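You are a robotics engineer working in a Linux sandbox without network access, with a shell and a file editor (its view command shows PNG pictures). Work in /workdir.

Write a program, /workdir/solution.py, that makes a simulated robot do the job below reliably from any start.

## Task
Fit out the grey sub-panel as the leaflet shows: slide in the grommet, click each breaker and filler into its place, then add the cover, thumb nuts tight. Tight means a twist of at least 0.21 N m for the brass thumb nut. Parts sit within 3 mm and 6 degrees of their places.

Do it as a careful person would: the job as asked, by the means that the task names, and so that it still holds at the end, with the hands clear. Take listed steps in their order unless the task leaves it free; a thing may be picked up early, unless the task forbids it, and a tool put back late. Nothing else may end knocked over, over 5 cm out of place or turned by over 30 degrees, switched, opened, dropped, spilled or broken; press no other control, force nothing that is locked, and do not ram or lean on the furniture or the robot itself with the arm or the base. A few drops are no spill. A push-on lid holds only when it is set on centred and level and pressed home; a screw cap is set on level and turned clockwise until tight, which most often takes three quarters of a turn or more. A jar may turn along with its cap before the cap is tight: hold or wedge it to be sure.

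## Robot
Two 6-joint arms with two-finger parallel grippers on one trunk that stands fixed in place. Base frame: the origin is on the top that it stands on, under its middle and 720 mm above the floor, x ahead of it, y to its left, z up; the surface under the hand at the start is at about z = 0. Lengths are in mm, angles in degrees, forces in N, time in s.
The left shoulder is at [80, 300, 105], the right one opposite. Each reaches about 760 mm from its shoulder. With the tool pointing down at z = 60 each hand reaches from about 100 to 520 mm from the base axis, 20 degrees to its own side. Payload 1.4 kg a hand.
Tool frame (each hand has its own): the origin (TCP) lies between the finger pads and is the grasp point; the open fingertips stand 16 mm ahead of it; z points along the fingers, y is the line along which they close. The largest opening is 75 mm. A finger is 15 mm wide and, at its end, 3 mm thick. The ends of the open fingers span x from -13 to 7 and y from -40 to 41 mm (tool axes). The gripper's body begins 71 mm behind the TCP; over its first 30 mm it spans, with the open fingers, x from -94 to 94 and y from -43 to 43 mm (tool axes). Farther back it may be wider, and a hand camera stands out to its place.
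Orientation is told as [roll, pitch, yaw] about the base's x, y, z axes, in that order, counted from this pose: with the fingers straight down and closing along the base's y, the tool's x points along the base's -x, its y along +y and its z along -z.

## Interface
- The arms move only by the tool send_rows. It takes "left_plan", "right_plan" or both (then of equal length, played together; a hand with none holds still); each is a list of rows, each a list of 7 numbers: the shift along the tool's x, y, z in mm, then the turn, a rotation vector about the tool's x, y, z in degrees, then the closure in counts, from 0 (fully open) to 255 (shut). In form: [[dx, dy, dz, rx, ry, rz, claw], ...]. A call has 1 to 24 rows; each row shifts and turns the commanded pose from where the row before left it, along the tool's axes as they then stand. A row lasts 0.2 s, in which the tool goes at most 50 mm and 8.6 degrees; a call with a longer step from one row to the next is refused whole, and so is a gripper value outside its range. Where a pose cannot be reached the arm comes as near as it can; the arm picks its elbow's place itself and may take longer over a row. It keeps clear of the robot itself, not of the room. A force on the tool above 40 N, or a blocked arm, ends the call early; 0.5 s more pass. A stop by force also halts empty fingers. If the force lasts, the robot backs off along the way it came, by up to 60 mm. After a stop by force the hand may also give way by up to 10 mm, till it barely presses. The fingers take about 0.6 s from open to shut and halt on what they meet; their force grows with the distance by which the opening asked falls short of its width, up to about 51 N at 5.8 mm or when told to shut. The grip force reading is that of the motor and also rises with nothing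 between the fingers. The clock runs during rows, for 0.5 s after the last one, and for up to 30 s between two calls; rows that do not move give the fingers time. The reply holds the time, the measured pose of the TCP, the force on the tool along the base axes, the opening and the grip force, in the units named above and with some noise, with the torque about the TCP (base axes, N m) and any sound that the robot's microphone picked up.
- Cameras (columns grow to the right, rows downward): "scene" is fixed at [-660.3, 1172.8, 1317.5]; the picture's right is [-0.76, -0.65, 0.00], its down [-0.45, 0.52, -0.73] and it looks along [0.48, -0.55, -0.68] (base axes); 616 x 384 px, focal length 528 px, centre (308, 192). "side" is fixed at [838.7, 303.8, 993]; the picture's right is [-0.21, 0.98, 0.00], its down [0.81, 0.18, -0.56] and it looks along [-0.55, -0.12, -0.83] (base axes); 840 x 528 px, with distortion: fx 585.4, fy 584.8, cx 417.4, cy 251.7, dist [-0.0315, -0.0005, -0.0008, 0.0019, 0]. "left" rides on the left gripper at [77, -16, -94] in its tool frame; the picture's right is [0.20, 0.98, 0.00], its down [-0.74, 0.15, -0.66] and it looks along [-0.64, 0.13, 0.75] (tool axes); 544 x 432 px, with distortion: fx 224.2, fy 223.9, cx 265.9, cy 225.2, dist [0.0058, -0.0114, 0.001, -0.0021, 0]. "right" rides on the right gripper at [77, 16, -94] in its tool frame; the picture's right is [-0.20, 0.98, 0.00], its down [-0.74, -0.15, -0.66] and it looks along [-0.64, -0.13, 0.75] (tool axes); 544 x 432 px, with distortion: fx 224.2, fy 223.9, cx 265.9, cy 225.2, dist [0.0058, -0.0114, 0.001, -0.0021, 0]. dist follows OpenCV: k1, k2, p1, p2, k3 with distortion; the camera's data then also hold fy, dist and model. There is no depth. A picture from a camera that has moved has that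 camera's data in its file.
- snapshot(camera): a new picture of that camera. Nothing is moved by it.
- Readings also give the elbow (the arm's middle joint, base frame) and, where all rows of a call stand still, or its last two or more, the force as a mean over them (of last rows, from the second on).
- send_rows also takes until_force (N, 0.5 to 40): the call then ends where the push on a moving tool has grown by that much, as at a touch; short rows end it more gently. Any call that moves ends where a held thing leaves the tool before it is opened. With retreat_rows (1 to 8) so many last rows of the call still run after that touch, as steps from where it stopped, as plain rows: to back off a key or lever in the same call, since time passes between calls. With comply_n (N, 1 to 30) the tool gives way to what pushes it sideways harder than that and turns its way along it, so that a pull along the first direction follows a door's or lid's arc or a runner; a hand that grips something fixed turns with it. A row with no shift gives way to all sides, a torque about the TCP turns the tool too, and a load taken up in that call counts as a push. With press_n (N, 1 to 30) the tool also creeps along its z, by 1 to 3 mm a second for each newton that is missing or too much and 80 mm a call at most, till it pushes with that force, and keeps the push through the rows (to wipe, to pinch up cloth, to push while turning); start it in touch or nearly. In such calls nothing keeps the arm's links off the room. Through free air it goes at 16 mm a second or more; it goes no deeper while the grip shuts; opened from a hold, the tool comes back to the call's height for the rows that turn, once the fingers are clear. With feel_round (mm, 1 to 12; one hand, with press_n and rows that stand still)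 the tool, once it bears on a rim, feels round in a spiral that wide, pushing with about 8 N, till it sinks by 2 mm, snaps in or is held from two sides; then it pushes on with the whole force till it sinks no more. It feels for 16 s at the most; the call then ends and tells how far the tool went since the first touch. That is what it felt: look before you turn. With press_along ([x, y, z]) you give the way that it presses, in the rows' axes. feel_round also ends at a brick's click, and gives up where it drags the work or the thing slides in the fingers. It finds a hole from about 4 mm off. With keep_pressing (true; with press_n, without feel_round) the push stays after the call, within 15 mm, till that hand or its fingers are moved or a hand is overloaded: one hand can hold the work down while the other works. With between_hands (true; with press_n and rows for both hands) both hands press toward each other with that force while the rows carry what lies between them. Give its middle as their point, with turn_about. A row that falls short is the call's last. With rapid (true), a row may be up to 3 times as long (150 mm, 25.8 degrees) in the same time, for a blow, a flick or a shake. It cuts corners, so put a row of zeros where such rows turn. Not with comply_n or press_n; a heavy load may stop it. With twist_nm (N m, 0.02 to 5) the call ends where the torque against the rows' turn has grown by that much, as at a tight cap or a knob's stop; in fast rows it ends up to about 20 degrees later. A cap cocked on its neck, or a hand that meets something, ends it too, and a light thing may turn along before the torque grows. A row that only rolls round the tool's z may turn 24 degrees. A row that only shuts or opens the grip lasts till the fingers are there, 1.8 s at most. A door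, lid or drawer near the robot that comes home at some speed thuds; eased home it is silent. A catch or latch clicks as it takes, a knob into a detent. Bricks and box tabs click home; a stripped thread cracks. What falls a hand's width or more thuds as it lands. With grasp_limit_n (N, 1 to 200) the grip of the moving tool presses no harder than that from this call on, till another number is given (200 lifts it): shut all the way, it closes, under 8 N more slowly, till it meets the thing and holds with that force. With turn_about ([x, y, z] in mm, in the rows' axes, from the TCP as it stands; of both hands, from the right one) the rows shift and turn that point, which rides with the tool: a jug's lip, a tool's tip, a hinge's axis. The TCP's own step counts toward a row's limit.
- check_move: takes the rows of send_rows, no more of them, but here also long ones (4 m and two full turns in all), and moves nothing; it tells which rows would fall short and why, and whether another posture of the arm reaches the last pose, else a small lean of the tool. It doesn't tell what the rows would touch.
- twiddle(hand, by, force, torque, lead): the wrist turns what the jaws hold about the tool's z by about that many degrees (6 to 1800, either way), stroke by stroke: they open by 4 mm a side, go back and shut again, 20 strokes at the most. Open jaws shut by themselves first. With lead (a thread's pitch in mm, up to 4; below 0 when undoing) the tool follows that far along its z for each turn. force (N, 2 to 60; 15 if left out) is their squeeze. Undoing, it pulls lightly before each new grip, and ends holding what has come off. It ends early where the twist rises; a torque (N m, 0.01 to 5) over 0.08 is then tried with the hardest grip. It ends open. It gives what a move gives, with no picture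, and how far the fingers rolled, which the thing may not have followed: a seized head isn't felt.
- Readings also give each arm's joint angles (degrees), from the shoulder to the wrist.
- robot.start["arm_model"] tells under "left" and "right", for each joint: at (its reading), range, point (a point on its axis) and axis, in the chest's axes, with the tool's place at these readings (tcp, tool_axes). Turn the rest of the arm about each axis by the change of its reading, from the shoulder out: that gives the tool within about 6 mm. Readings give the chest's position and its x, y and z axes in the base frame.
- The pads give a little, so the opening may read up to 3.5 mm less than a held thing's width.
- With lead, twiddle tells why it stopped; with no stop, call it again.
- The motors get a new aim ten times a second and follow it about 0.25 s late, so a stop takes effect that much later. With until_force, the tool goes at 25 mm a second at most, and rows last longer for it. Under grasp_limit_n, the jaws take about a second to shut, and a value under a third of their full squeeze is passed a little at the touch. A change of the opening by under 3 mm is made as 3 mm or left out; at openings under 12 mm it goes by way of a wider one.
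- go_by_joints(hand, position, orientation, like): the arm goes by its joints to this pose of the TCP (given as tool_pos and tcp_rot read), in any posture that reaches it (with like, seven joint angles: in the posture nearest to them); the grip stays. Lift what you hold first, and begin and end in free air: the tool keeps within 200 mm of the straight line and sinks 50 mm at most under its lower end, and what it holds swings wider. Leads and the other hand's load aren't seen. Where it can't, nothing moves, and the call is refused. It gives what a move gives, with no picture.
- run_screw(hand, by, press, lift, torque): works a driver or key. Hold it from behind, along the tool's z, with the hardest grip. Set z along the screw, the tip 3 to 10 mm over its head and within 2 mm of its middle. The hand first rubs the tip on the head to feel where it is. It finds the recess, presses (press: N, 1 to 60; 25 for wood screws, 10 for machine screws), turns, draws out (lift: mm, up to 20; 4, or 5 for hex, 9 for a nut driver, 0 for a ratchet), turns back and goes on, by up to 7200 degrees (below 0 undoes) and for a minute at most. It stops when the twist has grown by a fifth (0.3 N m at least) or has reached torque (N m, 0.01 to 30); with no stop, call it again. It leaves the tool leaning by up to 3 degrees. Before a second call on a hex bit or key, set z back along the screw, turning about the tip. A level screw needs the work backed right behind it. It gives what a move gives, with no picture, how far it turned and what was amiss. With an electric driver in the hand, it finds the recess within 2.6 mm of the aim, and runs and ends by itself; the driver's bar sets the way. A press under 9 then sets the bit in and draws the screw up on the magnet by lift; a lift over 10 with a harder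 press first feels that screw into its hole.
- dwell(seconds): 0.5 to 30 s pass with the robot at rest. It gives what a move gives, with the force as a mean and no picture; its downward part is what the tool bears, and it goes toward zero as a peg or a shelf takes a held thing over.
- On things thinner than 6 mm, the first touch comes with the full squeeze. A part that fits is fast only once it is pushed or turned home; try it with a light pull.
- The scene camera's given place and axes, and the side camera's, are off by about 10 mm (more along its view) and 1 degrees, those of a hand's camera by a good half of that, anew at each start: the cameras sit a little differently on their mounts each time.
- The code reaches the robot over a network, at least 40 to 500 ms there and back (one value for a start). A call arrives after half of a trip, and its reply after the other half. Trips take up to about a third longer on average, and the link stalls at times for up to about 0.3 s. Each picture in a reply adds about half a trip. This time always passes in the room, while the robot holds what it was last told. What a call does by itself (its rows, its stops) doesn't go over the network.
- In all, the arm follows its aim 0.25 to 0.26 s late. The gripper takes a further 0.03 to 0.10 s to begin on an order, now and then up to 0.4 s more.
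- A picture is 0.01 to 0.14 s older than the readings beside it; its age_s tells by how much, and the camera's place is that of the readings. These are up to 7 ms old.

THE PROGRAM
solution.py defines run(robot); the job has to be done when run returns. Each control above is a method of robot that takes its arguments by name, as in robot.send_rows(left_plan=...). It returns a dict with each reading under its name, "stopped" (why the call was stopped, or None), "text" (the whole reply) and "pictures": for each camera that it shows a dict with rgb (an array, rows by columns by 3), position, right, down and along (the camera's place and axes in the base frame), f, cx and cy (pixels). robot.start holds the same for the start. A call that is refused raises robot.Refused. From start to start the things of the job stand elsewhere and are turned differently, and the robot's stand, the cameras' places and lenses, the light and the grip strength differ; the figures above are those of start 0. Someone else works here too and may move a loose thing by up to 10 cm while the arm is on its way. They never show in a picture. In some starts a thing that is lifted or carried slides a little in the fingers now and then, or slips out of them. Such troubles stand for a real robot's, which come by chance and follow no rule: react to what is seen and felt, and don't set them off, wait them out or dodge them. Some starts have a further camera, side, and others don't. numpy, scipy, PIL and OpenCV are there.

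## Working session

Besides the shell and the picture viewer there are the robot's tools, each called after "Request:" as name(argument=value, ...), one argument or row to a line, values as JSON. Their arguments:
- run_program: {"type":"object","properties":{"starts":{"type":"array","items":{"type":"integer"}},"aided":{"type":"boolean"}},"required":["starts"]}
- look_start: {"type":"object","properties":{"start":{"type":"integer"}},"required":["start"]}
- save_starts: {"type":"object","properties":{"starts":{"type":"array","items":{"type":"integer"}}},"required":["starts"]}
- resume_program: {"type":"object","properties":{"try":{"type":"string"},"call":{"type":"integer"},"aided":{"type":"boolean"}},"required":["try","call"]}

Start 0 reads:
time_s: 0.0
left_tool_pos: [395.8, 297.3, 113.6]
left_tcp_rot: [-0.2, 1.6, 0.1]
left_contact_force: [-0.2, -0.2, -0.3]
left_moment: [0.02, -0.03, -0.01]
left_grip_width: 75.0
left_grasp_force: 0.2
left_joint angles: [0.3, 25.7, 0.0, 75.9, 80.1, 89.8, 0.4]
left_elbow: [193.9, 299.1, 342.9]
right_tool_pos: [398.2, -297.3, 120.5]
right_tcp_rot: [0.1, 1.6, -0.1]
right_contact_force: [0.0, 0.4, 0.6]
right_moment: [0.0, 0.03, 0.0]
right_grip_width: 75.0
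right_grasp_force: 0.1
right_joint angles: [0.3, 26.4, 0.0, 73.3, 82.0, 89.9, 0.4]
right_elbow: [197.2, -298.9, 341.1]
chest position: [-0.2, -0.1, 105.0]
chest axes: [[1.0, 0.0, 0.0], [0.0, 1.0, 0.0], [0.0, 0.0, 1.0]]
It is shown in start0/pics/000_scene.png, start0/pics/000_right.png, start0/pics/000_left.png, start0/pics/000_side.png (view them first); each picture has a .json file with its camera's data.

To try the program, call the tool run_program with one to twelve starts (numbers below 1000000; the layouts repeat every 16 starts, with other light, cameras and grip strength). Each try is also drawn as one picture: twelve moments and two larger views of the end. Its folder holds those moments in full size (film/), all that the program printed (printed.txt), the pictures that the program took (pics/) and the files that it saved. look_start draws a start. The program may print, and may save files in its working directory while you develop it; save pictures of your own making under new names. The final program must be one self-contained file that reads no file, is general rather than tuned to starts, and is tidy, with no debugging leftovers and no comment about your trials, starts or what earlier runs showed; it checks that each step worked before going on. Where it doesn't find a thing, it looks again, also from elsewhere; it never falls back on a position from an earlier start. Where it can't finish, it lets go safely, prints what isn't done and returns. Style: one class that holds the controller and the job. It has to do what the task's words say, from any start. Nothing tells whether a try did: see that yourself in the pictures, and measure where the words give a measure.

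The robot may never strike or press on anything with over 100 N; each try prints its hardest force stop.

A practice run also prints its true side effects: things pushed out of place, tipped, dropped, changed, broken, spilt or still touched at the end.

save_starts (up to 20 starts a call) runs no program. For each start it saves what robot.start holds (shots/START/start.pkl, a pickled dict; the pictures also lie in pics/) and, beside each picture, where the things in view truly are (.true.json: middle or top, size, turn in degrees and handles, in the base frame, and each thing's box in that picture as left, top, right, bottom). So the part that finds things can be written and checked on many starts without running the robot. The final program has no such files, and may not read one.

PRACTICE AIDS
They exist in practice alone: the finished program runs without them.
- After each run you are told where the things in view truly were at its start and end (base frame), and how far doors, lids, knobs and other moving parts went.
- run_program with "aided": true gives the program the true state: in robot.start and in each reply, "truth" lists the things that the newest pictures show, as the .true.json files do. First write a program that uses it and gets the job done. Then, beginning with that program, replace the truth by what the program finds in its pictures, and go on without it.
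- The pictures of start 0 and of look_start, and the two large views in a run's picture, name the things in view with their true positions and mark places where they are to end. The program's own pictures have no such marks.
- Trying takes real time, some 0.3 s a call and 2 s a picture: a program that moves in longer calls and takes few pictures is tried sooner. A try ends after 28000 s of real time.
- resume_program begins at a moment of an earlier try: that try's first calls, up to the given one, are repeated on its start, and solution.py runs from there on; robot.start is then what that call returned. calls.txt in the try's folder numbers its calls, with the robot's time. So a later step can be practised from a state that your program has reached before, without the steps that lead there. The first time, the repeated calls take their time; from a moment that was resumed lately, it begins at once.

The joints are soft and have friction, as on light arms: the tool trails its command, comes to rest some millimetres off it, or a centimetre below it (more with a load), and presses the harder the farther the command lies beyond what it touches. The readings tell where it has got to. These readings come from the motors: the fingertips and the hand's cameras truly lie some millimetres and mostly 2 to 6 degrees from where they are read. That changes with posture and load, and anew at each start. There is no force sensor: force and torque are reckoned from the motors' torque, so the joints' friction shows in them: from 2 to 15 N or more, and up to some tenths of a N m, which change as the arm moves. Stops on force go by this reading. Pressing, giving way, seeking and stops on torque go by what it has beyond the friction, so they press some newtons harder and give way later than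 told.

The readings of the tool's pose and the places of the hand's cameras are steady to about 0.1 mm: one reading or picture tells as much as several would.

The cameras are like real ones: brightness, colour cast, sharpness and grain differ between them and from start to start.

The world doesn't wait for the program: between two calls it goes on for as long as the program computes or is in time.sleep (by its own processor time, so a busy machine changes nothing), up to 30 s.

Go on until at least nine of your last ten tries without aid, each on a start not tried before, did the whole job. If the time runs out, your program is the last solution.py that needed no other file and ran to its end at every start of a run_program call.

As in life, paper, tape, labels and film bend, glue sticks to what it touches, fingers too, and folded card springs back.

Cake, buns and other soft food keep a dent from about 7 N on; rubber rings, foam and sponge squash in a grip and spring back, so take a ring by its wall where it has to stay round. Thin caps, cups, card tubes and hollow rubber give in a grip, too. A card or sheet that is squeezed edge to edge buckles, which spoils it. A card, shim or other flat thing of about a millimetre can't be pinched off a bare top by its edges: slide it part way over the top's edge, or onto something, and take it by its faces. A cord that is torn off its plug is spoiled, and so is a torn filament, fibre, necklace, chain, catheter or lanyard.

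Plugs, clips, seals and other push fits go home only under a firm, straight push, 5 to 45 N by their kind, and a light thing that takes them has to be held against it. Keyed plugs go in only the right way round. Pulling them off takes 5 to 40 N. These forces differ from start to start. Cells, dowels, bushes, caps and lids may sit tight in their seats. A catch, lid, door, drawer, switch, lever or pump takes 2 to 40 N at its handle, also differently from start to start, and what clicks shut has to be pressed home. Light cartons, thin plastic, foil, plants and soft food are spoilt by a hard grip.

```bash
cd /workdir; ls -laR . | head -60; for f in start0/pics/*.json; do echo $f; cat $f; echo; done; nproc; free -g; python3 -V; pip list 2>/dev/null
```

```text
.:
total 16
drwxr-xr-x  4 agent agent 4096 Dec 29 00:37 .
drwxr-xr-x 22 root  root  4096 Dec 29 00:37 ..
drwxr-xr-x  2 agent agent 4096 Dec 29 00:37 pics
drwxr-xr-x  3 agent agent 4096 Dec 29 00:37 start0

./pics:
total 8
drwxr-xr-x 2 agent agent 4096 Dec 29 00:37 .
drwxr-xr-x 4 agent agent 4096 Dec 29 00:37 ..

./start0:
total 12
drwxr-xr-x 3 agent agent 4096 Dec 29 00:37 .
drwxr-xr-x 4 agent agent 4096 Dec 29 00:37 ..
drwxr-xr-x 2 agent agent 4096 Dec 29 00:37 pics

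./start0/pics:
total 1668
drwxr-xr-x 2 agent agent   4096 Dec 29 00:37 .
drwxr-xr-x 3 agent agent   4096 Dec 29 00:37 ..
-rw-r--r-- 1 agent agent    272 Jan  1  1970 000_left.json
-rw-r--r-- 1 agent agent 294359 Jan  1  1970 000_left.png
-rw-r--r-- 1 agent agent    274 Jan  1  1970 000_right.json
-rw-r--r-- 1 agent agent 285388 Jan  1  1970 000_right.png
-rw-r--r-- 1 agent agent    196 Jan  1  1970 000_scene.json
-rw-r--r-- 1 agent agent 471330 Jan  1  1970 000_scene.png
-rw-r--r-- 1 agent agent    275 Jan  1  1970 000_side.json
-rw-r--r-- 1 agent agent 623413 Jan  1  1970 000_side.png
start0/pics/000_left.json
{"position": [320.7, 280.4, 208.6], "right": [-0.2037, 0.9791, 0.0038], "down": [0.7575, 0.1552, 0.6341], "along": [0.6202, 0.132, -0.7733], "f": 224.2, "cx": 265.9, "cy": 225.2, "fy": 223.9, "dist": [0.0058, -0.0114, 0.001, -0.0021, 0], "model": "radial", "age_s": 0.125}
start0/pics/000_right.json
{"position": [323.6, -281.4, 216.3], "right": [0.2045, 0.9788, -0.0034], "down": [0.7575, -0.1561, 0.6339], "along": [0.62, -0.1321, -0.7734], "f": 224.2, "cx": 265.9, "cy": 225.2, "fy": 223.9, "dist": [0.0058, -0.0114, 0.001, -0.0021, 0], "model": "radial", "age_s": 0.112}
start0/pics/000_scene.json
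{"position": [-660.3, 1172.8, 1317.5], "right": [-0.7567, -0.6538, 0.0], "down": [-0.4461, 0.5163, -0.7311], "along": [0.478, -0.5532, -0.6823], "f": 527.5, "cx": 308.0, "cy": 192.0, "age_s": 0.1}
start0/pics/000_side.json
{"position": [838.7, 303.8, 993.0], "right": [-0.2117, 0.9773, 0.0], "down": [0.8109, 0.1756, -0.5582], "along": [-0.5456, -0.1182, -0.8297], "f": 585.4, "cx": 417.4, "cy": 251.7, "fy": 584.8, "dist": [-0.0315, -0.0005, -0.0008, 0.0019, 0], "model": "radial", "age_s": 0.098}
2
               total        used        free      shared  buff/cache   available
Mem:               3           0           3           0           0           3
Swap:              0           0           0
Python 3.13.15
```

View /workdir/start0/pics/000_scene.png

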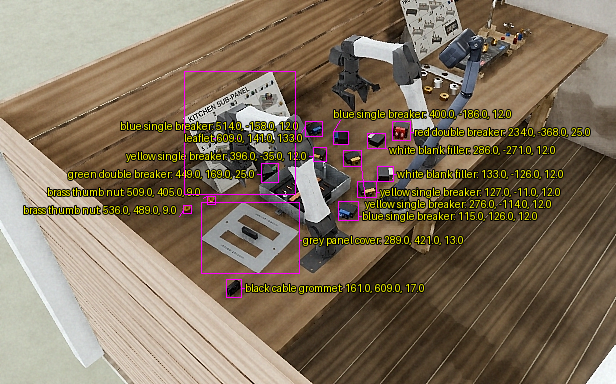

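View /workdir/start0/pics/000_side.png

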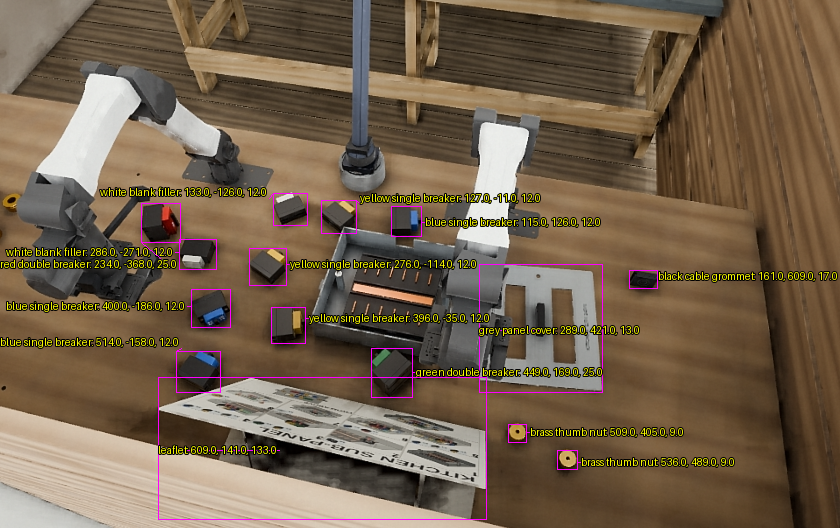

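View /workdir/start0/pics/000_left.png

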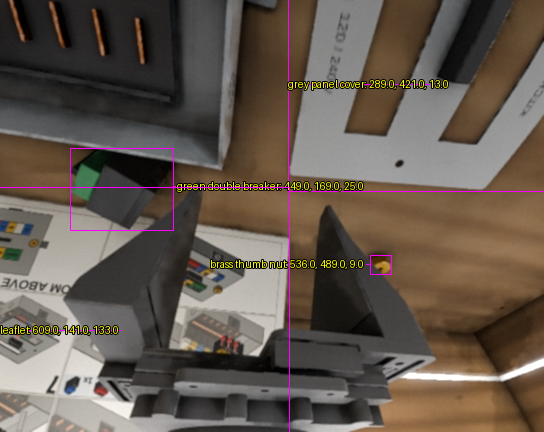

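View /workdir/start0/pics/000_right.png

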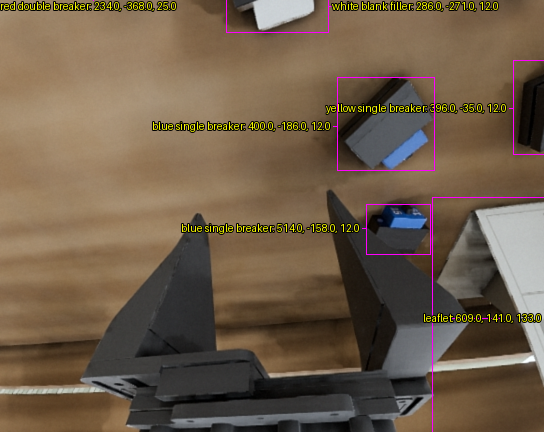

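Request:
save_starts(
  starts=[0,1,2,3,4,5,6,7,8,9,10,11,12,13,14,15],
)

```text
shots/0: start.pkl, pics/000_scene.true.json, pics/000_right.true.json, pics/000_left.true.json, pics/000_side.true.json
shots/1: start.pkl, pics/000_scene.true.json, pics/000_right.true.json, pics/000_left.true.json, pics/000_side.true.json
shots/2: start.pkl, pics/000_scene.true.json, pics/000_right.true.json, pics/000_left.true.json, pics/000_side.true.json
shots/3: start.pkl, pics/000_scene.true.json, pics/000_right.true.json, pics/000_left.true.json, pics/000_side.true.json
shots/4: start.pkl, pics/000_scene.true.json, pics/000_right.true.json, pics/000_left.true.json, pics/000_side.true.json
shots/5: start.pkl, pics/000_scene.true.json, pics/000_right.true.json, pics/000_left.true.json, pics/000_side.true.json
shots/6: start.pkl, pics/000_scene.true.json, pics/000_right.true.json, pics/000_left.true.json, pics/000_side.true.json
shots/7: start.pkl, pics/000_scene.true.json, pics/000_right.true.json, pics/000_left.true.json, pics/000_side.true.json
shots/8: start.pkl, pics/000_scene.true.json, pics/000_right.true.json, pics/000_left.true.json, pics/000_side.true.json
shots/9: start.pkl, pics/000_scene.true.json, pics/000_right.true.json, pics/000_left.true.json, pics/000_side.true.json
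shots/10: start.pkl, pics/000_scene.true.json, pics/000_right.true.json, pics/000_left.true.json, pics/000_side.true.json
shots/11: start.pkl, pics/000_scene.true.json, pics/000_right.true.json, pics/000_left.true.json, pics/000_side.true.json
shots/12: start.pkl, pics/000_scene.true.json, pics/000_right.true.json, pics/000_left.true.json, pics/000_side.true.json
shots/13: start.pkl, pics/000_scene.true.json, pics/000_right.true.json, pics/000_left.true.json, pics/000_side.true.json
shots/14: start.pkl, pics/000_scene.true.json, pics/000_right.true.json, pics/000_left.true.json, pics/000_side.true.json
shots/15: start.pkl, pics/000_scene.true.json, pics/000_right.true.json, pics/000_left.true.json, pics/000_side.true.json
```

```bash
cd /workdir; ls -R shots/0 shots/1; cat shots/0/pics/000_scene.true.json; echo; python3 -c "
import pickle,numpy as np
d=pickle.load(open('shots/0/start.pkl','rb'))
for k,v in d.items():
    if k=='pictures':
        for c,p in v.items(): print(c,{a:(b if a!='rgb' else b.shape) for a,b in p.items()})
    else: print(k,':',v)
import cv2,scipy,PIL;print(cv2.__version__,scipy.__version__,np.__version__)
"; for i in $(seq 0 15); do ls shots/$i/pics | tr '\n' ' '; echo; done; which gcc g++ cc; python3 -c "import matplotlib"; python3 -c "import torch"; python3 -c "import mujoco"; python3 -c "import numba"
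```

```text
shots/0:
pics
start.pkl

shots/0/pics:
000_left.json
000_left.png
000_left.true.json
000_right.json
000_right.png
000_right.true.json
000_scene.json
000_scene.png
000_scene.true.json
000_side.json
000_side.png
000_side.true.json

shots/1:
pics
start.pkl

shots/1/pics:
000_left.json
000_left.png
000_left.true.json
000_right.json
000_right.png
000_right.true.json
000_scene.json
000_scene.png
000_scene.true.json
000_side.json
000_side.png
000_side.true.json
{"time_s": 0.0, "things": [{"name": "black cable grommet", "centre": [161.0, 609.0, 17.0], "size": [44.0, 14.0, 34.0], "yaw": 90.0, "tilt": 0, "foot_top_z": [0.0, 34.0], "box": [226, 279, 241, 297]}, {"name": "grey panel cover", "centre": [289.0, 421.0, 13.0], "size": [250.0, 216.0, 26.0], "yaw": 7.0, "tilt": 0, "foot_top_z": [0.0, 26.0], "box": [201, 202, 299, 273]}, {"name": "green double breaker", "centre": [449.0, 169.0, 25.0], "size": [50.0, 58.0, 61.0], "yaw": -121.0, "tilt": 90, "foot_top_z": [0.0, 50.0], "box": [261, 163, 278, 182]}, {"name": "yellow single breaker", "centre": [396.0, -35.0, 12.0], "size": [25.0, 58.0, 61.0], "yaw": 110.0, "tilt": 90, "foot_top_z": [0.0, 25.0], "box": [313, 147, 326, 161]}, {"name": "blue single breaker", "centre": [514.0, -158.0, 12.0], "size": [25.0, 58.0, 61.0], "yaw": 167.0, "tilt": 90, "foot_top_z": [0.0, 25.0], "box": [305, 121, 322, 136]}, {"name": "yellow single breaker", "centre": [127.0, -11.0, 12.0], "size": [25.0, 58.0, 61.0], "yaw": 150.0, "tilt": 90, "foot_top_z": [0.0, 25.0], "box": [357, 181, 376, 197]}, {"name": "white blank filler", "centre": [133.0, -126.0, 12.0], "size": [25.0, 58.0, 54.0], "yaw": 40.0, "tilt": 90, "foot_top_z": [0.0, 25.0], "box": [377, 166, 393, 181]}, {"name": "blue single breaker", "centre": [400.0, -186.0, 12.0], "size": [25.0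, 58.0, 61.0], "yaw": 41.0, "tilt": 90, "foot_top_z": [0.0, 25.0], "box": [333, 131, 348, 144]}, {"name": "white blank filler", "centre": [286.0, -271.0, 12.0], "size": [25.0, 58.0, 54.0], "yaw": -174.0, "tilt": 90, "foot_top_z": [0.0, 25.0], "box": [367, 133, 385, 148]}, {"name": "yellow single breaker", "centre": [276.0, -114.0, 12.0], "size": [25.0, 58.0, 61.0], "yaw": 156.0, "tilt": 90, "foot_top_z": [0.0, 25.0], "box": [343, 150, 361, 166]}, {"name": "blue single breaker", "centre": [115.0, 126.0, 12.0], "size": [25.0, 58.0, 61.0], "yaw": 104.0, "tilt": 90, "foot_top_z": [0.0, 25.0], "box": [338, 201, 358, 220]}, {"name": "red double breaker", "centre": [234.0, -368.0, 25.0], "size": [50.0, 58.0, 61.0], "yaw": 114.0, "tilt": 90, "foot_top_z": [0.0, 50.0], "box": [392, 121, 410, 140]}, {"name": "brass thumb nut", "centre": [536.0, 489.0, 9.0], "size": [28.0, 28.0, 18.0], "yaw": -58.0, "tilt": 0, "foot_top_z": [0.0, 18.0], "box": [183, 205, 191, 213]}, {"name": "brass thumb nut", "centre": [509.0, 405.0, 9.0], "size": [28.0, 28.0, 18.0], "yaw": -110.0, "tilt": 0, "foot_top_z": [0.0, 18.0], "box": [207, 196, 215, 204]}, {"name": "leaflet", "centre": [609.0, 141.0, 133.0], "size": [420.0, 193.0, 265.0], "yaw": -91.0, "tilt": 0, "foot_top_z": [0.0, 265.0], "box": [184, 71, 295, 194]}]}
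stopped : None
text : time_s: 0.0
left_tool_pos: [395.8, 297.3, 113.6]
left_tcp_rot: [-0.2, 1.6, 0.1]
left_contact_force: [-0.2, -0.2, -0.3]
left_moment: [0.02, -0.03, -0.01]
left_grip_width: 75.0
left_grasp_force: 0.2
left_joint angles: [0.3, 25.7, 0.0, 75.9, 80.1, 89.8, 0.4]
left_elbow: [193.9, 299.1, 342.9]
right_tool_pos: [398.2, -297.3, 120.5]
right_tcp_rot: [0.1, 1.6, -0.1]
right_contact_force: [0.0, 0.4, 0.6]
right_moment: [0.0, 0.03, 0.0]
right_grip_width: 75.0
right_grasp_force: 0.1
right_joint angles: [0.3, 26.4, 0.0, 73.3, 82.0, 89.9, 0.4]
right_elbow: [197.2, -298.9, 341.1]
chest position: [-0.2, -0.1, 105.0]
chest axes: [[1.0, 0.0, 0.0], [0.0, 1.0, 0.0], [0.0, 0.0, 1.0]]
time_s : 0.0
left_tool_pos : [395.8, 297.3, 113.6]
left_tcp_rot : [-0.2, 1.6, 0.1]
left_contact_force : [-0.2, -0.2, -0.3]
left_moment : [0.02, -0.03, -0.01]
left_grip_width : 75.0
left_grasp_force : 0.2
left_joint angles : [0.3, 25.7, 0.0, 75.9, 80.1, 89.8, 0.4]
left_elbow : [193.9, 299.1, 342.9]
right_tool_pos : [398.2, -297.3, 120.5]
right_tcp_rot : [0.1, 1.6, -0.1]
right_contact_force : [0.0, 0.4, 0.6]
right_moment : [0.0, 0.03, 0.0]
right_grip_width : 75.0
right_grasp_force : 0.1
right_joint angles : [0.3, 26.4, 0.0, 73.3, 82.0, 89.9, 0.4]
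right_elbow : [197.2, -298.9, 341.1]
chest position : [-0.2, -0.1, 105.0]
chest axes : [[1.0, 0.0, 0.0], [0.0, 1.0, 0.0], [0.0, 0.0, 1.0]]
scene {'position': array([-660.3, 1172.8, 1317.5]), 'right': array([-0.7567, -0.6538,  0.    ]), 'down': array([-0.4461,  0.5163, -0.7311]), 'along': array([ 0.478 , -0.5532, -0.6823]), 'f': 527.5, 'cx': 308.0, 'cy': 192.0, 'age_s': 0.1, 'rgb': (384, 616, 3)}
right {'position': array([ 323.6, -281.4,  216.3]), 'right': array([ 0.2045,  0.9788, -0.0034]), 'down': array([ 0.7575, -0.1561,  0.6339]), 'along': array([ 0.62  , -0.1321, -0.7734]), 'f': 224.2, 'cx': 265.9, 'cy': 225.2, 'fy': 223.9, 'dist': array([ 0.0058, -0.0114,  0.001 , -0.0021,  0.    ]), 'model': 'radial', 'age_s': 0.112, 'rgb': (432, 544, 3)}
left {'position': array([320.7, 280.4, 208.6]), 'right': array([-0.2037,  0.9791,  0.0038]), 'down': array([0.7575, 0.1552, 0.6341]), 'along': array([ 0.6202,  0.132 , -0.7733]), 'f': 224.2, 'cx': 265.9, 'cy': 225.2, 'fy': 223.9, 'dist': array([ 0.0058, -0.0114,  0.001 , -0.0021,  0.    ]), 'model': 'radial', 'age_s': 0.125, 'rgb': (432, 544, 3)}
side {'position': array([838.7, 303.8, 993. ]), 'right': array([-0.2117,  0.9773,  0.    ]), 'down': array([ 0.8109,  0.1756, -0.5582]), 'along': array([-0.5456, -0.1182, -0.8297]), 'f': 585.4, 'cx': 417.4, 'cy': 251.7, 'fy': 584.8, 'dist': array([-0.0315, -0.0005, -0.0008,  0.0019,  0.    ]), 'model': 'radial', 'age_s': 0.098, 'rgb': (528, 840, 3)}
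arm_model : {'left': {'at': [0.33, 25.67, 0.0, 75.91, 80.05, 89.83, 0.4], 'range': [[-148.0, 173.0], [-88.0, 118.0], [0.0, 0.0], [2.0, 175.0], [-88.0, 88.0], [2.0, 178.0], [-118.0, 118.0]], 'point': [[60.0, 300.0, -40.9], [80.0, 299.9, 0.0], [80.0, 299.9, 0.0], [194.4, 299.2, 238.0], [446.4, 297.8, 247.6], [483.8, 297.6, 172.5], [443.3, 297.7, 138.3]], 'axis': [[0.0, 0.0, -1.0], [0.0057, 1.0, 0.0], [0.0, 0.0, 0.0], [0.0057, 1.0, 0.0], [0.0057, 1.0, 0.0], [0.9996, -0.0057, -0.0286], [0.0286, 0.0028, 0.9996]], 'slides': [False, False, False, False, False, False, False], 'tcp': [395.6, 297.3, 8.6], 'tool_axes': [[-0.9996, -0.0012, 0.0286], [-0.0013, 1.0, -0.0028], [-0.0286, -0.0028, -0.9996]]}, 'right': {'at': [0.34, 26.41, 0.0, 73.26, 81.97, 89.86, 0.42], 'range': [[-148.0, 173.0], [-88.0, 118.0], [0.0, 0.0], [2.0, 175.0], [-88.0, 88.0], [2.0, 178.0], [-118.0, 118.0]], 'point': [[60.0, -300.0, -40.9], [80.0, -299.9, 0.0], [80.0, -299.9, 0.0], [197.4, -299.2, 236.5], [449.0, -297.7, 254.5], [486.4, -297.5, 179.4], [445.9, -297.6, 145.2]], 'axis': [[0.0, 0.0, 1.0], [-0.0059, 1.0, 0.0], [0.0, 0.0, 0.0], [-0.0059, 1.0, 0.0], [-0.0059, 1.0, 0.0], [-0.9996, -0.0059, 0.0286], [-0.0286, 0.0023, -0.9996]], 'slides': [False, False, False, False, False, False, False], 'tcp': [398.2, -297.3, 15.5], 'tool_axes': [[-0.9996, 0.0014, 0.0286], [0.0014, 1.0, 0.0023], [-0.0286, 0.0023, -0.9996]]}}
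4.12.0 1.16.1 2.3.5
000_left.json 000_left.png 000_left.true.json 000_right.json 000_right.png 000_right.true.json 000_scene.json 000_scene.png 000_scene.true.json 000_side.json 000_side.png 000_side.true.json 
000_left.json 000_left.png 000_left.true.json 000_right.json 000_right.png 000_right.true.json 000_scene.json 000_scene.png 000_scene.true.json 000_side.json 000_side.png 000_side.true.json 
000_left.json 000_left.png 000_left.true.json 000_right.json 000_right.png 000_right.true.json 000_scene.json 000_scene.png 000_scene.true.json 000_side.json 000_side.png 000_side.true.json 
000_left.json 000_left.png 000_left.true.json 000_right.json 000_right.png 000_right.true.json 000_scene.json 000_scene.png 000_scene.true.json 000_side.json 000_side.png 000_side.true.json 
000_left.json 000_left.png 000_left.true.json 000_right.json 000_right.png 000_right.true.json 000_scene.json 000_scene.png 000_scene.true.json 000_side.json 000_side.png 000_side.true.json 
000_left.json 000_left.png 000_left.true.json 000_right.json 000_right.png 000_right.true.json 000_scene.json 000_scene.png 000_scene.true.json 000_side.json 000_side.png 000_side.true.json 
000_left.json 000_left.png 000_left.true.json 000_right.json 000_right.png 000_right.true.json 000_scene.json 000_scene.png 000_scene.true.json 000_side.json 000_side.png 000_side.true.json 
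000_left.json 000_left.png 000_left.true.json 000_right.json 000_right.png 000_right.true.json 000_scene.json 000_scene.png 000_scene.true.json 000_side.json 000_side.png 000_side.true.json 
000_left.json 000_left.png 000_left.true.json 000_right.json 000_right.png 000_right.true.json 000_scene.json 000_scene.png 000_scene.true.json 000_side.json 000_side.png 000_side.true.json 
000_left.json 000_left.png 000_left.true.json 000_right.json 000_right.png 000_right.true.json 000_scene.json 000_scene.png 000_scene.true.json 000_side.json 000_side.png 000_side.true.json 
000_left.json 000_left.png 000_left.true.json 000_right.json 000_right.png 000_right.true.json 000_scene.json 000_scene.png 000_scene.true.json 000_side.json 000_side.png 000_side.true.json 
000_left.json 000_left.png 000_left.true.json 000_right.json 000_right.png 000_right.true.json 000_scene.json 000_scene.png 000_scene.true.json 000_side.json 000_side.png 000_side.true.json 
000_left.json 000_left.png 000_left.true.json 000_right.json 000_right.png 000_right.true.json 000_scene.json 000_scene.png 000_scene.true.json 000_side.json 000_side.png 000_side.true.json 
000_left.json 000_left.png 000_left.true.json 000_right.json 000_right.png 000_right.true.json 000_scene.json 000_scene.png 000_scene.true.json 000_side.json 000_side.png 000_side.true.json 
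000_left.json 000_left.png 000_left.true.json 000_right.json 000_right.png 000_right.true.json 000_scene.json 000_scene.png 000_scene.true.json 000_side.json 000_side.png 000_side.true.json 
000_left.json 000_left.png 000_left.true.json 000_right.json 000_right.png 000_right.true.json 000_scene.json 000_scene.png 000_scene.true.json 000_side.json 000_side.png 000_side.true.json which: no gcc in (/usr/local/sbin:/usr/local/bin:/usr/sbin:/usr/bin:/sbin:/bin)
which: no g++ in (/usr/local/sbin:/usr/local/bin:/usr/sbin:/usr/bin:/sbin:/bin)
which: no cc in (/usr/local/sbin:/usr/local/bin:/usr/sbin:/usr/bin:/sbin:/bin)
Traceback (most recent call last):
  File "<string>", line 1, in <module>
    import matplotlib
ModuleNotFoundError: No module named 'matplotlib'
Traceback (most recent call last):
  File "<string>", line 1, in <module>
    import torch
ModuleNotFoundError: No module named 'torch'
Traceback (most recent call last):
  File "<string>", line 1, in <module>
    import numba
ModuleNotFoundError: No module named 'numba'
```

```bash
cd /workdir; mkdir -p v; python3 -c "
import cv2,numpy as np
for cam in ['side','scene']:
  for g in range(4):
    ims=[cv2.imread(f'shots/{i}/pics/000_{cam}.png') for i in range(g*4,g*4+4)]
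    ims=[cv2.resize(i,(840,528)) for i in ims]
    cv2.imwrite(f'v/{cam}{g}.png',np.vstack([np.hstack(ims[:2]),np.hstack(ims[2:])]))
"
python3 -c "
import json,pickle
for i in range(16):
    T={}
    for c in ['scene','side','left','right']:
        for t in json.load(open(f'shots/{i}/pics/000_{c}.true.json'))['things']:
            T[(t['name'],tuple(t['centre']))]=t
    d=pickle.load(open(f'shots/{i}/start.pkl','rb'))
    print('==',i,d['pictures']['scene']['position'],d['pictures']['side']['position'],d['chest position'],d['arm_model']['left']['point'][0],d['left_tool_pos'])
    for k,t in sorted(T.items()):
        print('  ',t['name'],t['centre'],t['size'],t['yaw'],t['tilt'],{a:b for a,b in t.items() if a not in ('name','centre','size','yaw','tilt','box','foot_top_z')} or '')
" | head -150
```

```text
== 0 [-660.3 1172.8 1317.5] [838.7 303.8 993. ] [-0.2, -0.1, 105.0] [60.0, 300.0, -40.9] [395.8, 297.3, 113.6]
   black cable grommet [161.0, 609.0, 17.0] [44.0, 14.0, 34.0] 90.0 0 
   blue single breaker [115.0, 126.0, 12.0] [25.0, 58.0, 61.0] 104.0 90 
   blue single breaker [400.0, -186.0, 12.0] [25.0, 58.0, 61.0] 41.0 90 
   blue single breaker [514.0, -158.0, 12.0] [25.0, 58.0, 61.0] 167.0 90 
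   brass thumb nut [509.0, 405.0, 9.0] [28.0, 28.0, 18.0] -110.0 0 
   brass thumb nut [536.0, 489.0, 9.0] [28.0, 28.0, 18.0] -58.0 0 
   green double breaker [449.0, 169.0, 25.0] [50.0, 58.0, 61.0] -121.0 90 
   grey panel cover [289.0, 421.0, 13.0] [250.0, 216.0, 26.0] 7.0 0 
   leaflet [609.0, 141.0, 133.0] [420.0, 193.0, 265.0] -91.0 0 
   red double breaker [234.0, -368.0, 25.0] [50.0, 58.0, 61.0] 114.0 90 
   white blank filler [133.0, -126.0, 12.0] [25.0, 58.0, 54.0] 40.0 90 
   white blank filler [286.0, -271.0, 12.0] [25.0, 58.0, 54.0] -174.0 90 
   yellow single breaker [127.0, -11.0, 12.0] [25.0, 58.0, 61.0] 150.0 90 
   yellow single breaker [276.0, -114.0, 12.0] [25.0, 58.0, 61.0] 156.0 90 
   yellow single breaker [396.0, -35.0, 12.0] [25.0, 58.0, 61.0] 110.0 90 
== 1 [ 844.7 -145.8 1008.4] [-299.3 -767.9 1289.2] [-0.0, 0.0, 105.0] [60.0, 300.0, -40.9] [394.9, 297.5, 114.3]
   black cable grommet [187.0, -5.0, 17.0] [44.0, 14.0, 34.0] 16.0 0 
   blue single breaker [288.0, -458.0, 12.0] [25.0, 58.0, 61.0] 59.0 90 
   blue single breaker [386.0, -352.0, 12.0] [25.0, 58.0, 61.0] -81.0 90 
   blue single breaker [530.0, -519.0, 12.0] [25.0, 58.0, 61.0] -75.0 90 
   brass thumb nut [189.0, 302.0, 9.0] [28.0, 28.0, 18.0] -76.0 0 
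   brass thumb nut [369.0, -17.0, 9.0] [28.0, 28.0, 18.0] 24.0 0 
   green double breaker [109.0, -474.0, 25.0] [50.0, 58.0, 61.0] -87.0 90 
   grey panel cover [364.0, 133.0, 13.0] [250.0, 216.0, 26.0] 0.0 0 
   red double breaker [480.0, -357.0, 25.0] [50.0, 58.0, 61.0] 85.0 90 
   white blank filler [389.0, -442.0, 12.0] [25.0, 58.0, 54.0] 29.0 90 
   white blank filler [457.0, -632.0, 12.0] [25.0, 58.0, 54.0] -178.0 90 
   yellow single breaker [180.0, -615.0, 12.0] [25.0, 58.0, 61.0] -44.0 90 
   yellow single breaker [186.0, -356.0, 12.0] [25.0, 58.0, 61.0] 137.0 90 
   yellow single breaker [463.0, -88.0, 12.0] [25.0, 58.0, 61.0] -42.0 90 
== 2 [-817.7 -809.4 1164.4] [-381.9 -351.7  760.6] [0.1, 0.1, 105.1] [60.0, 300.0, -40.9] [397.1, 297.1, 119.4]
   black cable grommet [421.0, 754.0, 17.0] [44.0, 14.0, 34.0] -121.0 0 
   blue single breaker [341.0, 83.0, 12.0] [25.0, 58.0, 61.0] 80.0 90 
   blue single breaker [374.0, 201.0, 31.0] [25.0, 58.0, 61.0] 91.0 0 
   blue single breaker [419.0, -21.0, 12.0] [25.0, 58.0, 61.0] 111.0 90 
   brass thumb nut [259.0, 855.0, 9.0] [28.0, 28.0, 18.0] 177.0 0 
   brass thumb nut [333.0, 799.0, 9.0] [28.0, 28.0, 18.0] -54.0 0 
   green double breaker [229.0, 152.0, 25.0] [50.0, 58.0, 61.0] 119.0 90 
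   grey panel cover [134.0, 620.0, 13.0] [250.0, 216.0, 26.0] 146.0 0 
   handle dome [330.0, -605.0, 16.0] [49.0, 49.0, 32.0] -90.0 0 
   leaflet [604.0, 241.0, 133.0] [420.0, 193.0, 265.0] -89.0 0 
   red double breaker [-3.0, 150.0, 25.0] [50.0, 58.0, 61.0] 131.0 90 
   white blank filler [212.0, -45.0, 12.0] [25.0, 58.0, 54.0] -93.0 90 
   white blank filler [216.0, 56.0, 12.0] [25.0, 58.0, 54.0] -43.0 90 
   yellow single breaker [76.0, -84.0, 12.0] [25.0, 58.0, 61.0] -23.0 90 
   yellow single breaker [297.0, -57.0, 12.0] [25.0, 58.0, 61.0] -154.0 90 
   yellow single breaker [431.0, 102.0, 12.0] [25.0, 58.0, 61.0] -65.0 90 
== 3 [-15.6 940.6 875.2] [949.6 346.7 875.8] [-0.0, 0.1, 104.9] [60.0, 300.0, -40.9] [397.8, 297.3, 114.1]
   black cable grommet [71.0, 500.0, 17.0] [44.0, 14.0, 34.0] -76.0 0 
   blue single breaker [135.0, -168.0, 12.0] [25.0, 58.0, 61.0] 21.0 90 
   blue single breaker [187.0, -307.0, 12.0] [25.0, 58.0, 61.0] -158.0 90 
   blue single breaker [298.0, -313.0, 12.0] [25.0, 58.0, 61.0] -170.0 90 
   brass thumb nut [153.0, 611.0, 9.0] [28.0, 28.0, 18.0] -64.0 0 
   brass thumb nut [331.0, 655.0, 9.0] [28.0, 28.0, 18.0] 93.0 0 
   green double breaker [247.0, -83.0, 25.0] [50.0, 58.0, 61.0] 15.0 90 
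   grey panel cover [351.0, 455.0, 13.0] [250.0, 216.0, 26.0] -11.0 0 
   leaflet [619.0, 126.0, 133.0] [420.0, 193.0, 265.0] -91.0 0 
   red double breaker [124.0, -59.0, 25.0] [50.0, 58.0, 61.0] 56.0 90 
   white blank filler [385.0, -149.0, 12.0] [25.0, 58.0, 54.0] 147.0 90 
   white blank filler [465.0, 98.0, 12.0] [25.0, 58.0, 54.0] -106.0 90 
   yellow single breaker [289.0, -191.0, 12.0] [25.0, 58.0, 61.0] 12.0 90 
   yellow single breaker [436.0, 12.0, 12.0] [25.0, 58.0, 61.0] -88.0 90 
   yellow single breaker [451.0, -290.0, 12.0] [25.0, 58.0, 61.0] 143.0 90 
== 4 [-141.4  807.1 1168.7] [693.2 405.5 915.4] [0.0, -0.1, 105.2] [60.0, 300.0, -40.9] [398.8, 297.3, 118.5]
   black cable grommet [354.0, 372.0, 17.0] [44.0, 14.0, 34.0] 34.0 0 
   blue single breaker [159.0, -288.0, 12.0] [25.0, 58.0, 61.0] -100.0 90 
   blue single breaker [307.0, -393.0, 12.0] [25.0, 58.0, 61.0] 59.0 90 
   blue single breaker [328.0, -283.0, 12.0] [25.0, 58.0, 61.0] -162.0 90 
   brass thumb nut [425.0, 397.0, 9.0] [28.0, 28.0, 18.0] 140.0 0 
   brass thumb nut [459.0, 157.0, 9.0] [28.0, 28.0, 18.0] -11.0 0 
   green double breaker [210.0, -388.0, 25.0] [50.0, 58.0, 61.0] -124.0 90 
   grey panel cover [293.0, 220.0, 13.0] [250.0, 216.0, 26.0] -3.0 0 
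   leaflet [604.0, -85.0, 133.0] [420.0, 193.0, 265.0] -90.0 0 
   red double breaker [412.0, -297.0, 25.0] [50.0, 58.0, 61.0] 5.0 90 
   white blank filler [316.0, -519.0, 12.0] [25.0, 58.0, 54.0] 14.0 90 
   white blank filler [436.0, -71.0, 12.0] [25.0, 58.0, 54.0] -150.0 90 
   yellow single breaker [115.0, -2.0, 12.0] [25.0, 58.0, 61.0] 162.0 90 
   yellow single breaker [414.0, -462.0, 12.0] [25.0, 58.0, 61.0] -137.0 90 
   yellow single breaker [453.0, -179.0, 12.0] [25.0, 58.0, 61.0] -66.0 90 
== 5 [ -426.  -1184.3  1526.6] [  831.8 -1205.2  1010.1] [-0.0, 0.0, 105.0] [60.0, 300.0, -40.9] [397.0, 296.6, 114.1]
   black cable grommet [299.0, 269.0, 17.0] [44.0, 14.0, 34.0] -88.0 0 
   blue single breaker [42.0, -512.0, 12.0] [25.0, 58.0, 61.0] -136.0 90 
   blue single breaker [168.0, -404.0, 12.0] [25.0, 58.0, 61.0] 5.0 90 
   blue single breaker [200.0, -768.0, 12.0] [25.0, 58.0, 61.0] 130.0 90 
   brass thumb nut [104.0, -76.0, 9.0] [28.0, 28.0, 18.0] -25.0 0 
   brass thumb nut [463.0, 238.0, 9.0] [28.0, 28.0, 18.0] -66.0 0 
   green double breaker [337.0, -738.0, 25.0] [50.0, 58.0, 61.0] 72.0 90 
   grey panel cover [327.0, 62.0, 13.0] [250.0, 216.0, 26.0] 2.0 0 
   leaflet [620.0, -271.0, 133.0] [420.0, 193.0, 265.0] -89.0 0 
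   red double breaker [517.0, -550.0, 25.0] [50.0, 58.0, 61.0] -38.0 90 
   white blank filler [194.0, -631.0, 12.0] [25.0, 58.0, 54.0] -95.0 90 
   white blank filler [393.0, -432.0, 12.0] [25.0, 58.0, 54.0] 103.0 90 
   yellow single breaker [218.0, -535.0, 12.0] [25.0, 58.0, 61.0] -130.0 90 
   yellow single breaker [327.0, -645.0, 12.0] [25.0, 58.0, 61.0] 150.0 90 
   yellow single breaker [388.0, -548.0, 12.0] [25.0, 58.0, 61.0] -89.0 90 
== 6 [-252.6  769.9  665. ] [  57.7  297.  1139.9] [-0.1, -0.1, 105.0] [60.0, 300.0, -40.9] [397.7, 296.6, 115.7]
   black cable grommet [246.0, 546.0, 17.0] [44.0, 14.0, 34.0] -123.0 0 
   blue single breaker [81.0, -152.0, 12.0] [25.0, 58.0, 61.0] 2.0 90 
   blue single breaker [110.0, -8.0, 12.0] [25.0, 58.0, 61.0] 47.0 90 
   blue single breaker [430.0, -388.0, 12.0] [25.0, 58.0, 61.0] 167.0 90 
   brass thumb nut [440.0, 548.0, 9.0] [28.0, 28.0, 18.0] 73.0 0 
   brass thumb nut [456.0, 201.0, 9.0] [28.0, 28.0, 18.0] -32.0 0 
   green double breaker [436.0, -53.0, 25.0] [50.0, 58.0, 61.0] 104.0 90 
   grey panel cover [394.0, 383.0, 13.0] [250.0, 216.0, 26.0] 4.0 0 
   leaflet [619.0, 40.0, 133.0] [420.0, 193.0, 265.0] -90.0 0 
   red double breaker [496.0, -227.0, 25.0] [50.0, 58.0, 61.0] -50.0 90 
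   white blank filler [230.0, -406.0, 12.0] [25.0, 58.0, 54.0] -79.0 90 
   white blank filler [244.0, -212.0, 12.0] [25.0, 58.0, 54.0] -126.0 90 
   yellow single breaker [346.0, -282.0, 12.0] [25.0, 58.0, 61.0] 11.0 90 
   yellow single breaker [372.0, -172.0, 12.0] [25.0, 58.0, 61.0] 56.0 90 
   yellow single breaker [460.0, 42.0, 12.0] [25.0, 58.0, 61.0] -173.0 90 
== 7 [-533.  1028.9 1150.8] [ 806.1  400.9 1022.3] [0.1, 0.1, 105.1] [60.0, 300.0, -40.9] [396.0, 297.0, 113.0]
   black cable grommet [127.0, 450.0, 17.0] [44.0, 14.0, 34.0] -139.0 0 
   blue single breaker [107.0, 118.0, 12.0] [25.0, 58.0, 61.0] 25.0 90 
   blue single breaker [161.0, -313.0, 12.0] [25.0, 58.0, 61.0] 2.0 90 
   blue single breaker [437.0, 104.0, 12.0] [25.0, 58.0, 61.0] 98.0 90 
   brass thumb nut [277.0, 636.0, 9.0] [28.0, 28.0, 18.0] -167.0 0 
   brass thumb nut [341.0, 731.0, 9.0] [28.0, 28.0, 18.0] -138.0 0 
   green double breaker [432.0, -201.0, 25.0] [50.0, 58.0, 61.0] 170.0 90 
   grey panel cover [355.0, 440.0, 13.0] [250.0, 216.0, 26.0] -5.0 0 
   leaflet [609.0, 172.0, 133.0] [420.0, 193.0, 265.0] -92.0 0 
   red double breaker [437.0, -29.0, 25.0] [50.0, 58.0, 61.0] -150.0 90 
   white blank filler [265.0, -84.0, 12.0] [25.0, 58.0, 54.0] -1.0 90 
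   white blank filler [398.0, -315.0, 12.0] [25.0, 58.0, 54.0] 5.0 90 
   yellow single breaker [16.0, -118.0, 12.0] [25.0, 58.0, 61.0] -34.0 90 
   yellow single breaker [108.0, -70.0, 12.0] [25.0, 58.0, 61.0] 9.0 90 
   yellow single breaker [232.0, -188.0, 12.0] [25.0, 58.0, 61.0] 28.0 90 
== 8 [-415.5 -456.5  855.5] [ 668.2  597.3 1030.9] [0.0, -0.1, 105.1] [60.0, 300.0, -40.9] [399.0, 297.1, 121.3]
   black cable grommet [372.0, 644.0, 17.0] [44.0, 14.0, 34.0] -40.0 0 
   blue single breaker [126.0, 38.0, 12.0] [25.0, 58.0, 61.0] -85.0 90 
   blue single breaker [311.0, -106.0, 12.0] [25.0, 58.0, 61.0] -47.0 90 
   blue single breaker [442.0, -360.0, 12.0] [25.0, 58.0, 61.0] -58.0 90 
   brass thumb nut [118.0, 635.0, 9.0] [28.0, 28.0, 18.0] -27.0 0 
   brass thumb nut [470.0, 292.0, 9.0] [28.0, 28.0, 18.0] 173.0 0 
   green double breaker [434.0, -149.0, 25.0] [50.0, 58.0, 61.0] -1.0 90 
   grey panel cover [276.0, 457.0, 13.0] [250.0, 216.0, 26.0] 8.0 0 
   leaflet [619.0, 140.0, 133.0] [420.0, 193.0, 265.0] -90.0 0 
   red double breaker [424.0, -43.0, 25.0] [50.0, 58.0, 61.0] -29.0 90 
   white blank filler [108.0, -77.0, 12.0] [25.0, 58.0, 54.0] 122.0 90 
   white blank filler [261.0, -207.0, 12.0] [25.0, 58.0, 54.0] -51.0 90 
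   yellow single breaker [143.0, -212.0, 12.0] [25.0, 58.0, 61.0] -162.0 90 
   yellow single breaker [333.0, -346.0, 12.0] [25.0, 58.0, 61.0] -133.0 90 
   yellow single breaker [466.0, 106.0, 12.0] [25.0, 58.0, 61.0] -172.0 90 
== 9 [ -43.1  446.7 1005.6] [ 851.7 -219.2 1023. ] [-0.2, -0.1, 105.0] [60.0, 300.0, -40.9] [397.0, 296.9, 111.3]
   black cable grommet [62.0, 67.0, 17.0] [44.0, 14.0, 34.0] 104.0 0 
   blue single breaker [100.0, -497.0, 12.0] [25.0, 58.0, 61.0] -113.0 90 
   blue single breaker [341.0, -435.0, 12.0] [25.0, 58.0, 61.0] -13.0 90 
   blue single breaker [365.0, -545.0, 12.0] [25.0, 58.0, 61.0] 88.0 90 
   brass thumb nut [239.0, 288.0, 9.0] [28.0, 28.0, 18.0] 55.0 0 Exception ignored on flushing sys.stdout:
BrokenPipeError: [Errno 32] Broken pipe
```

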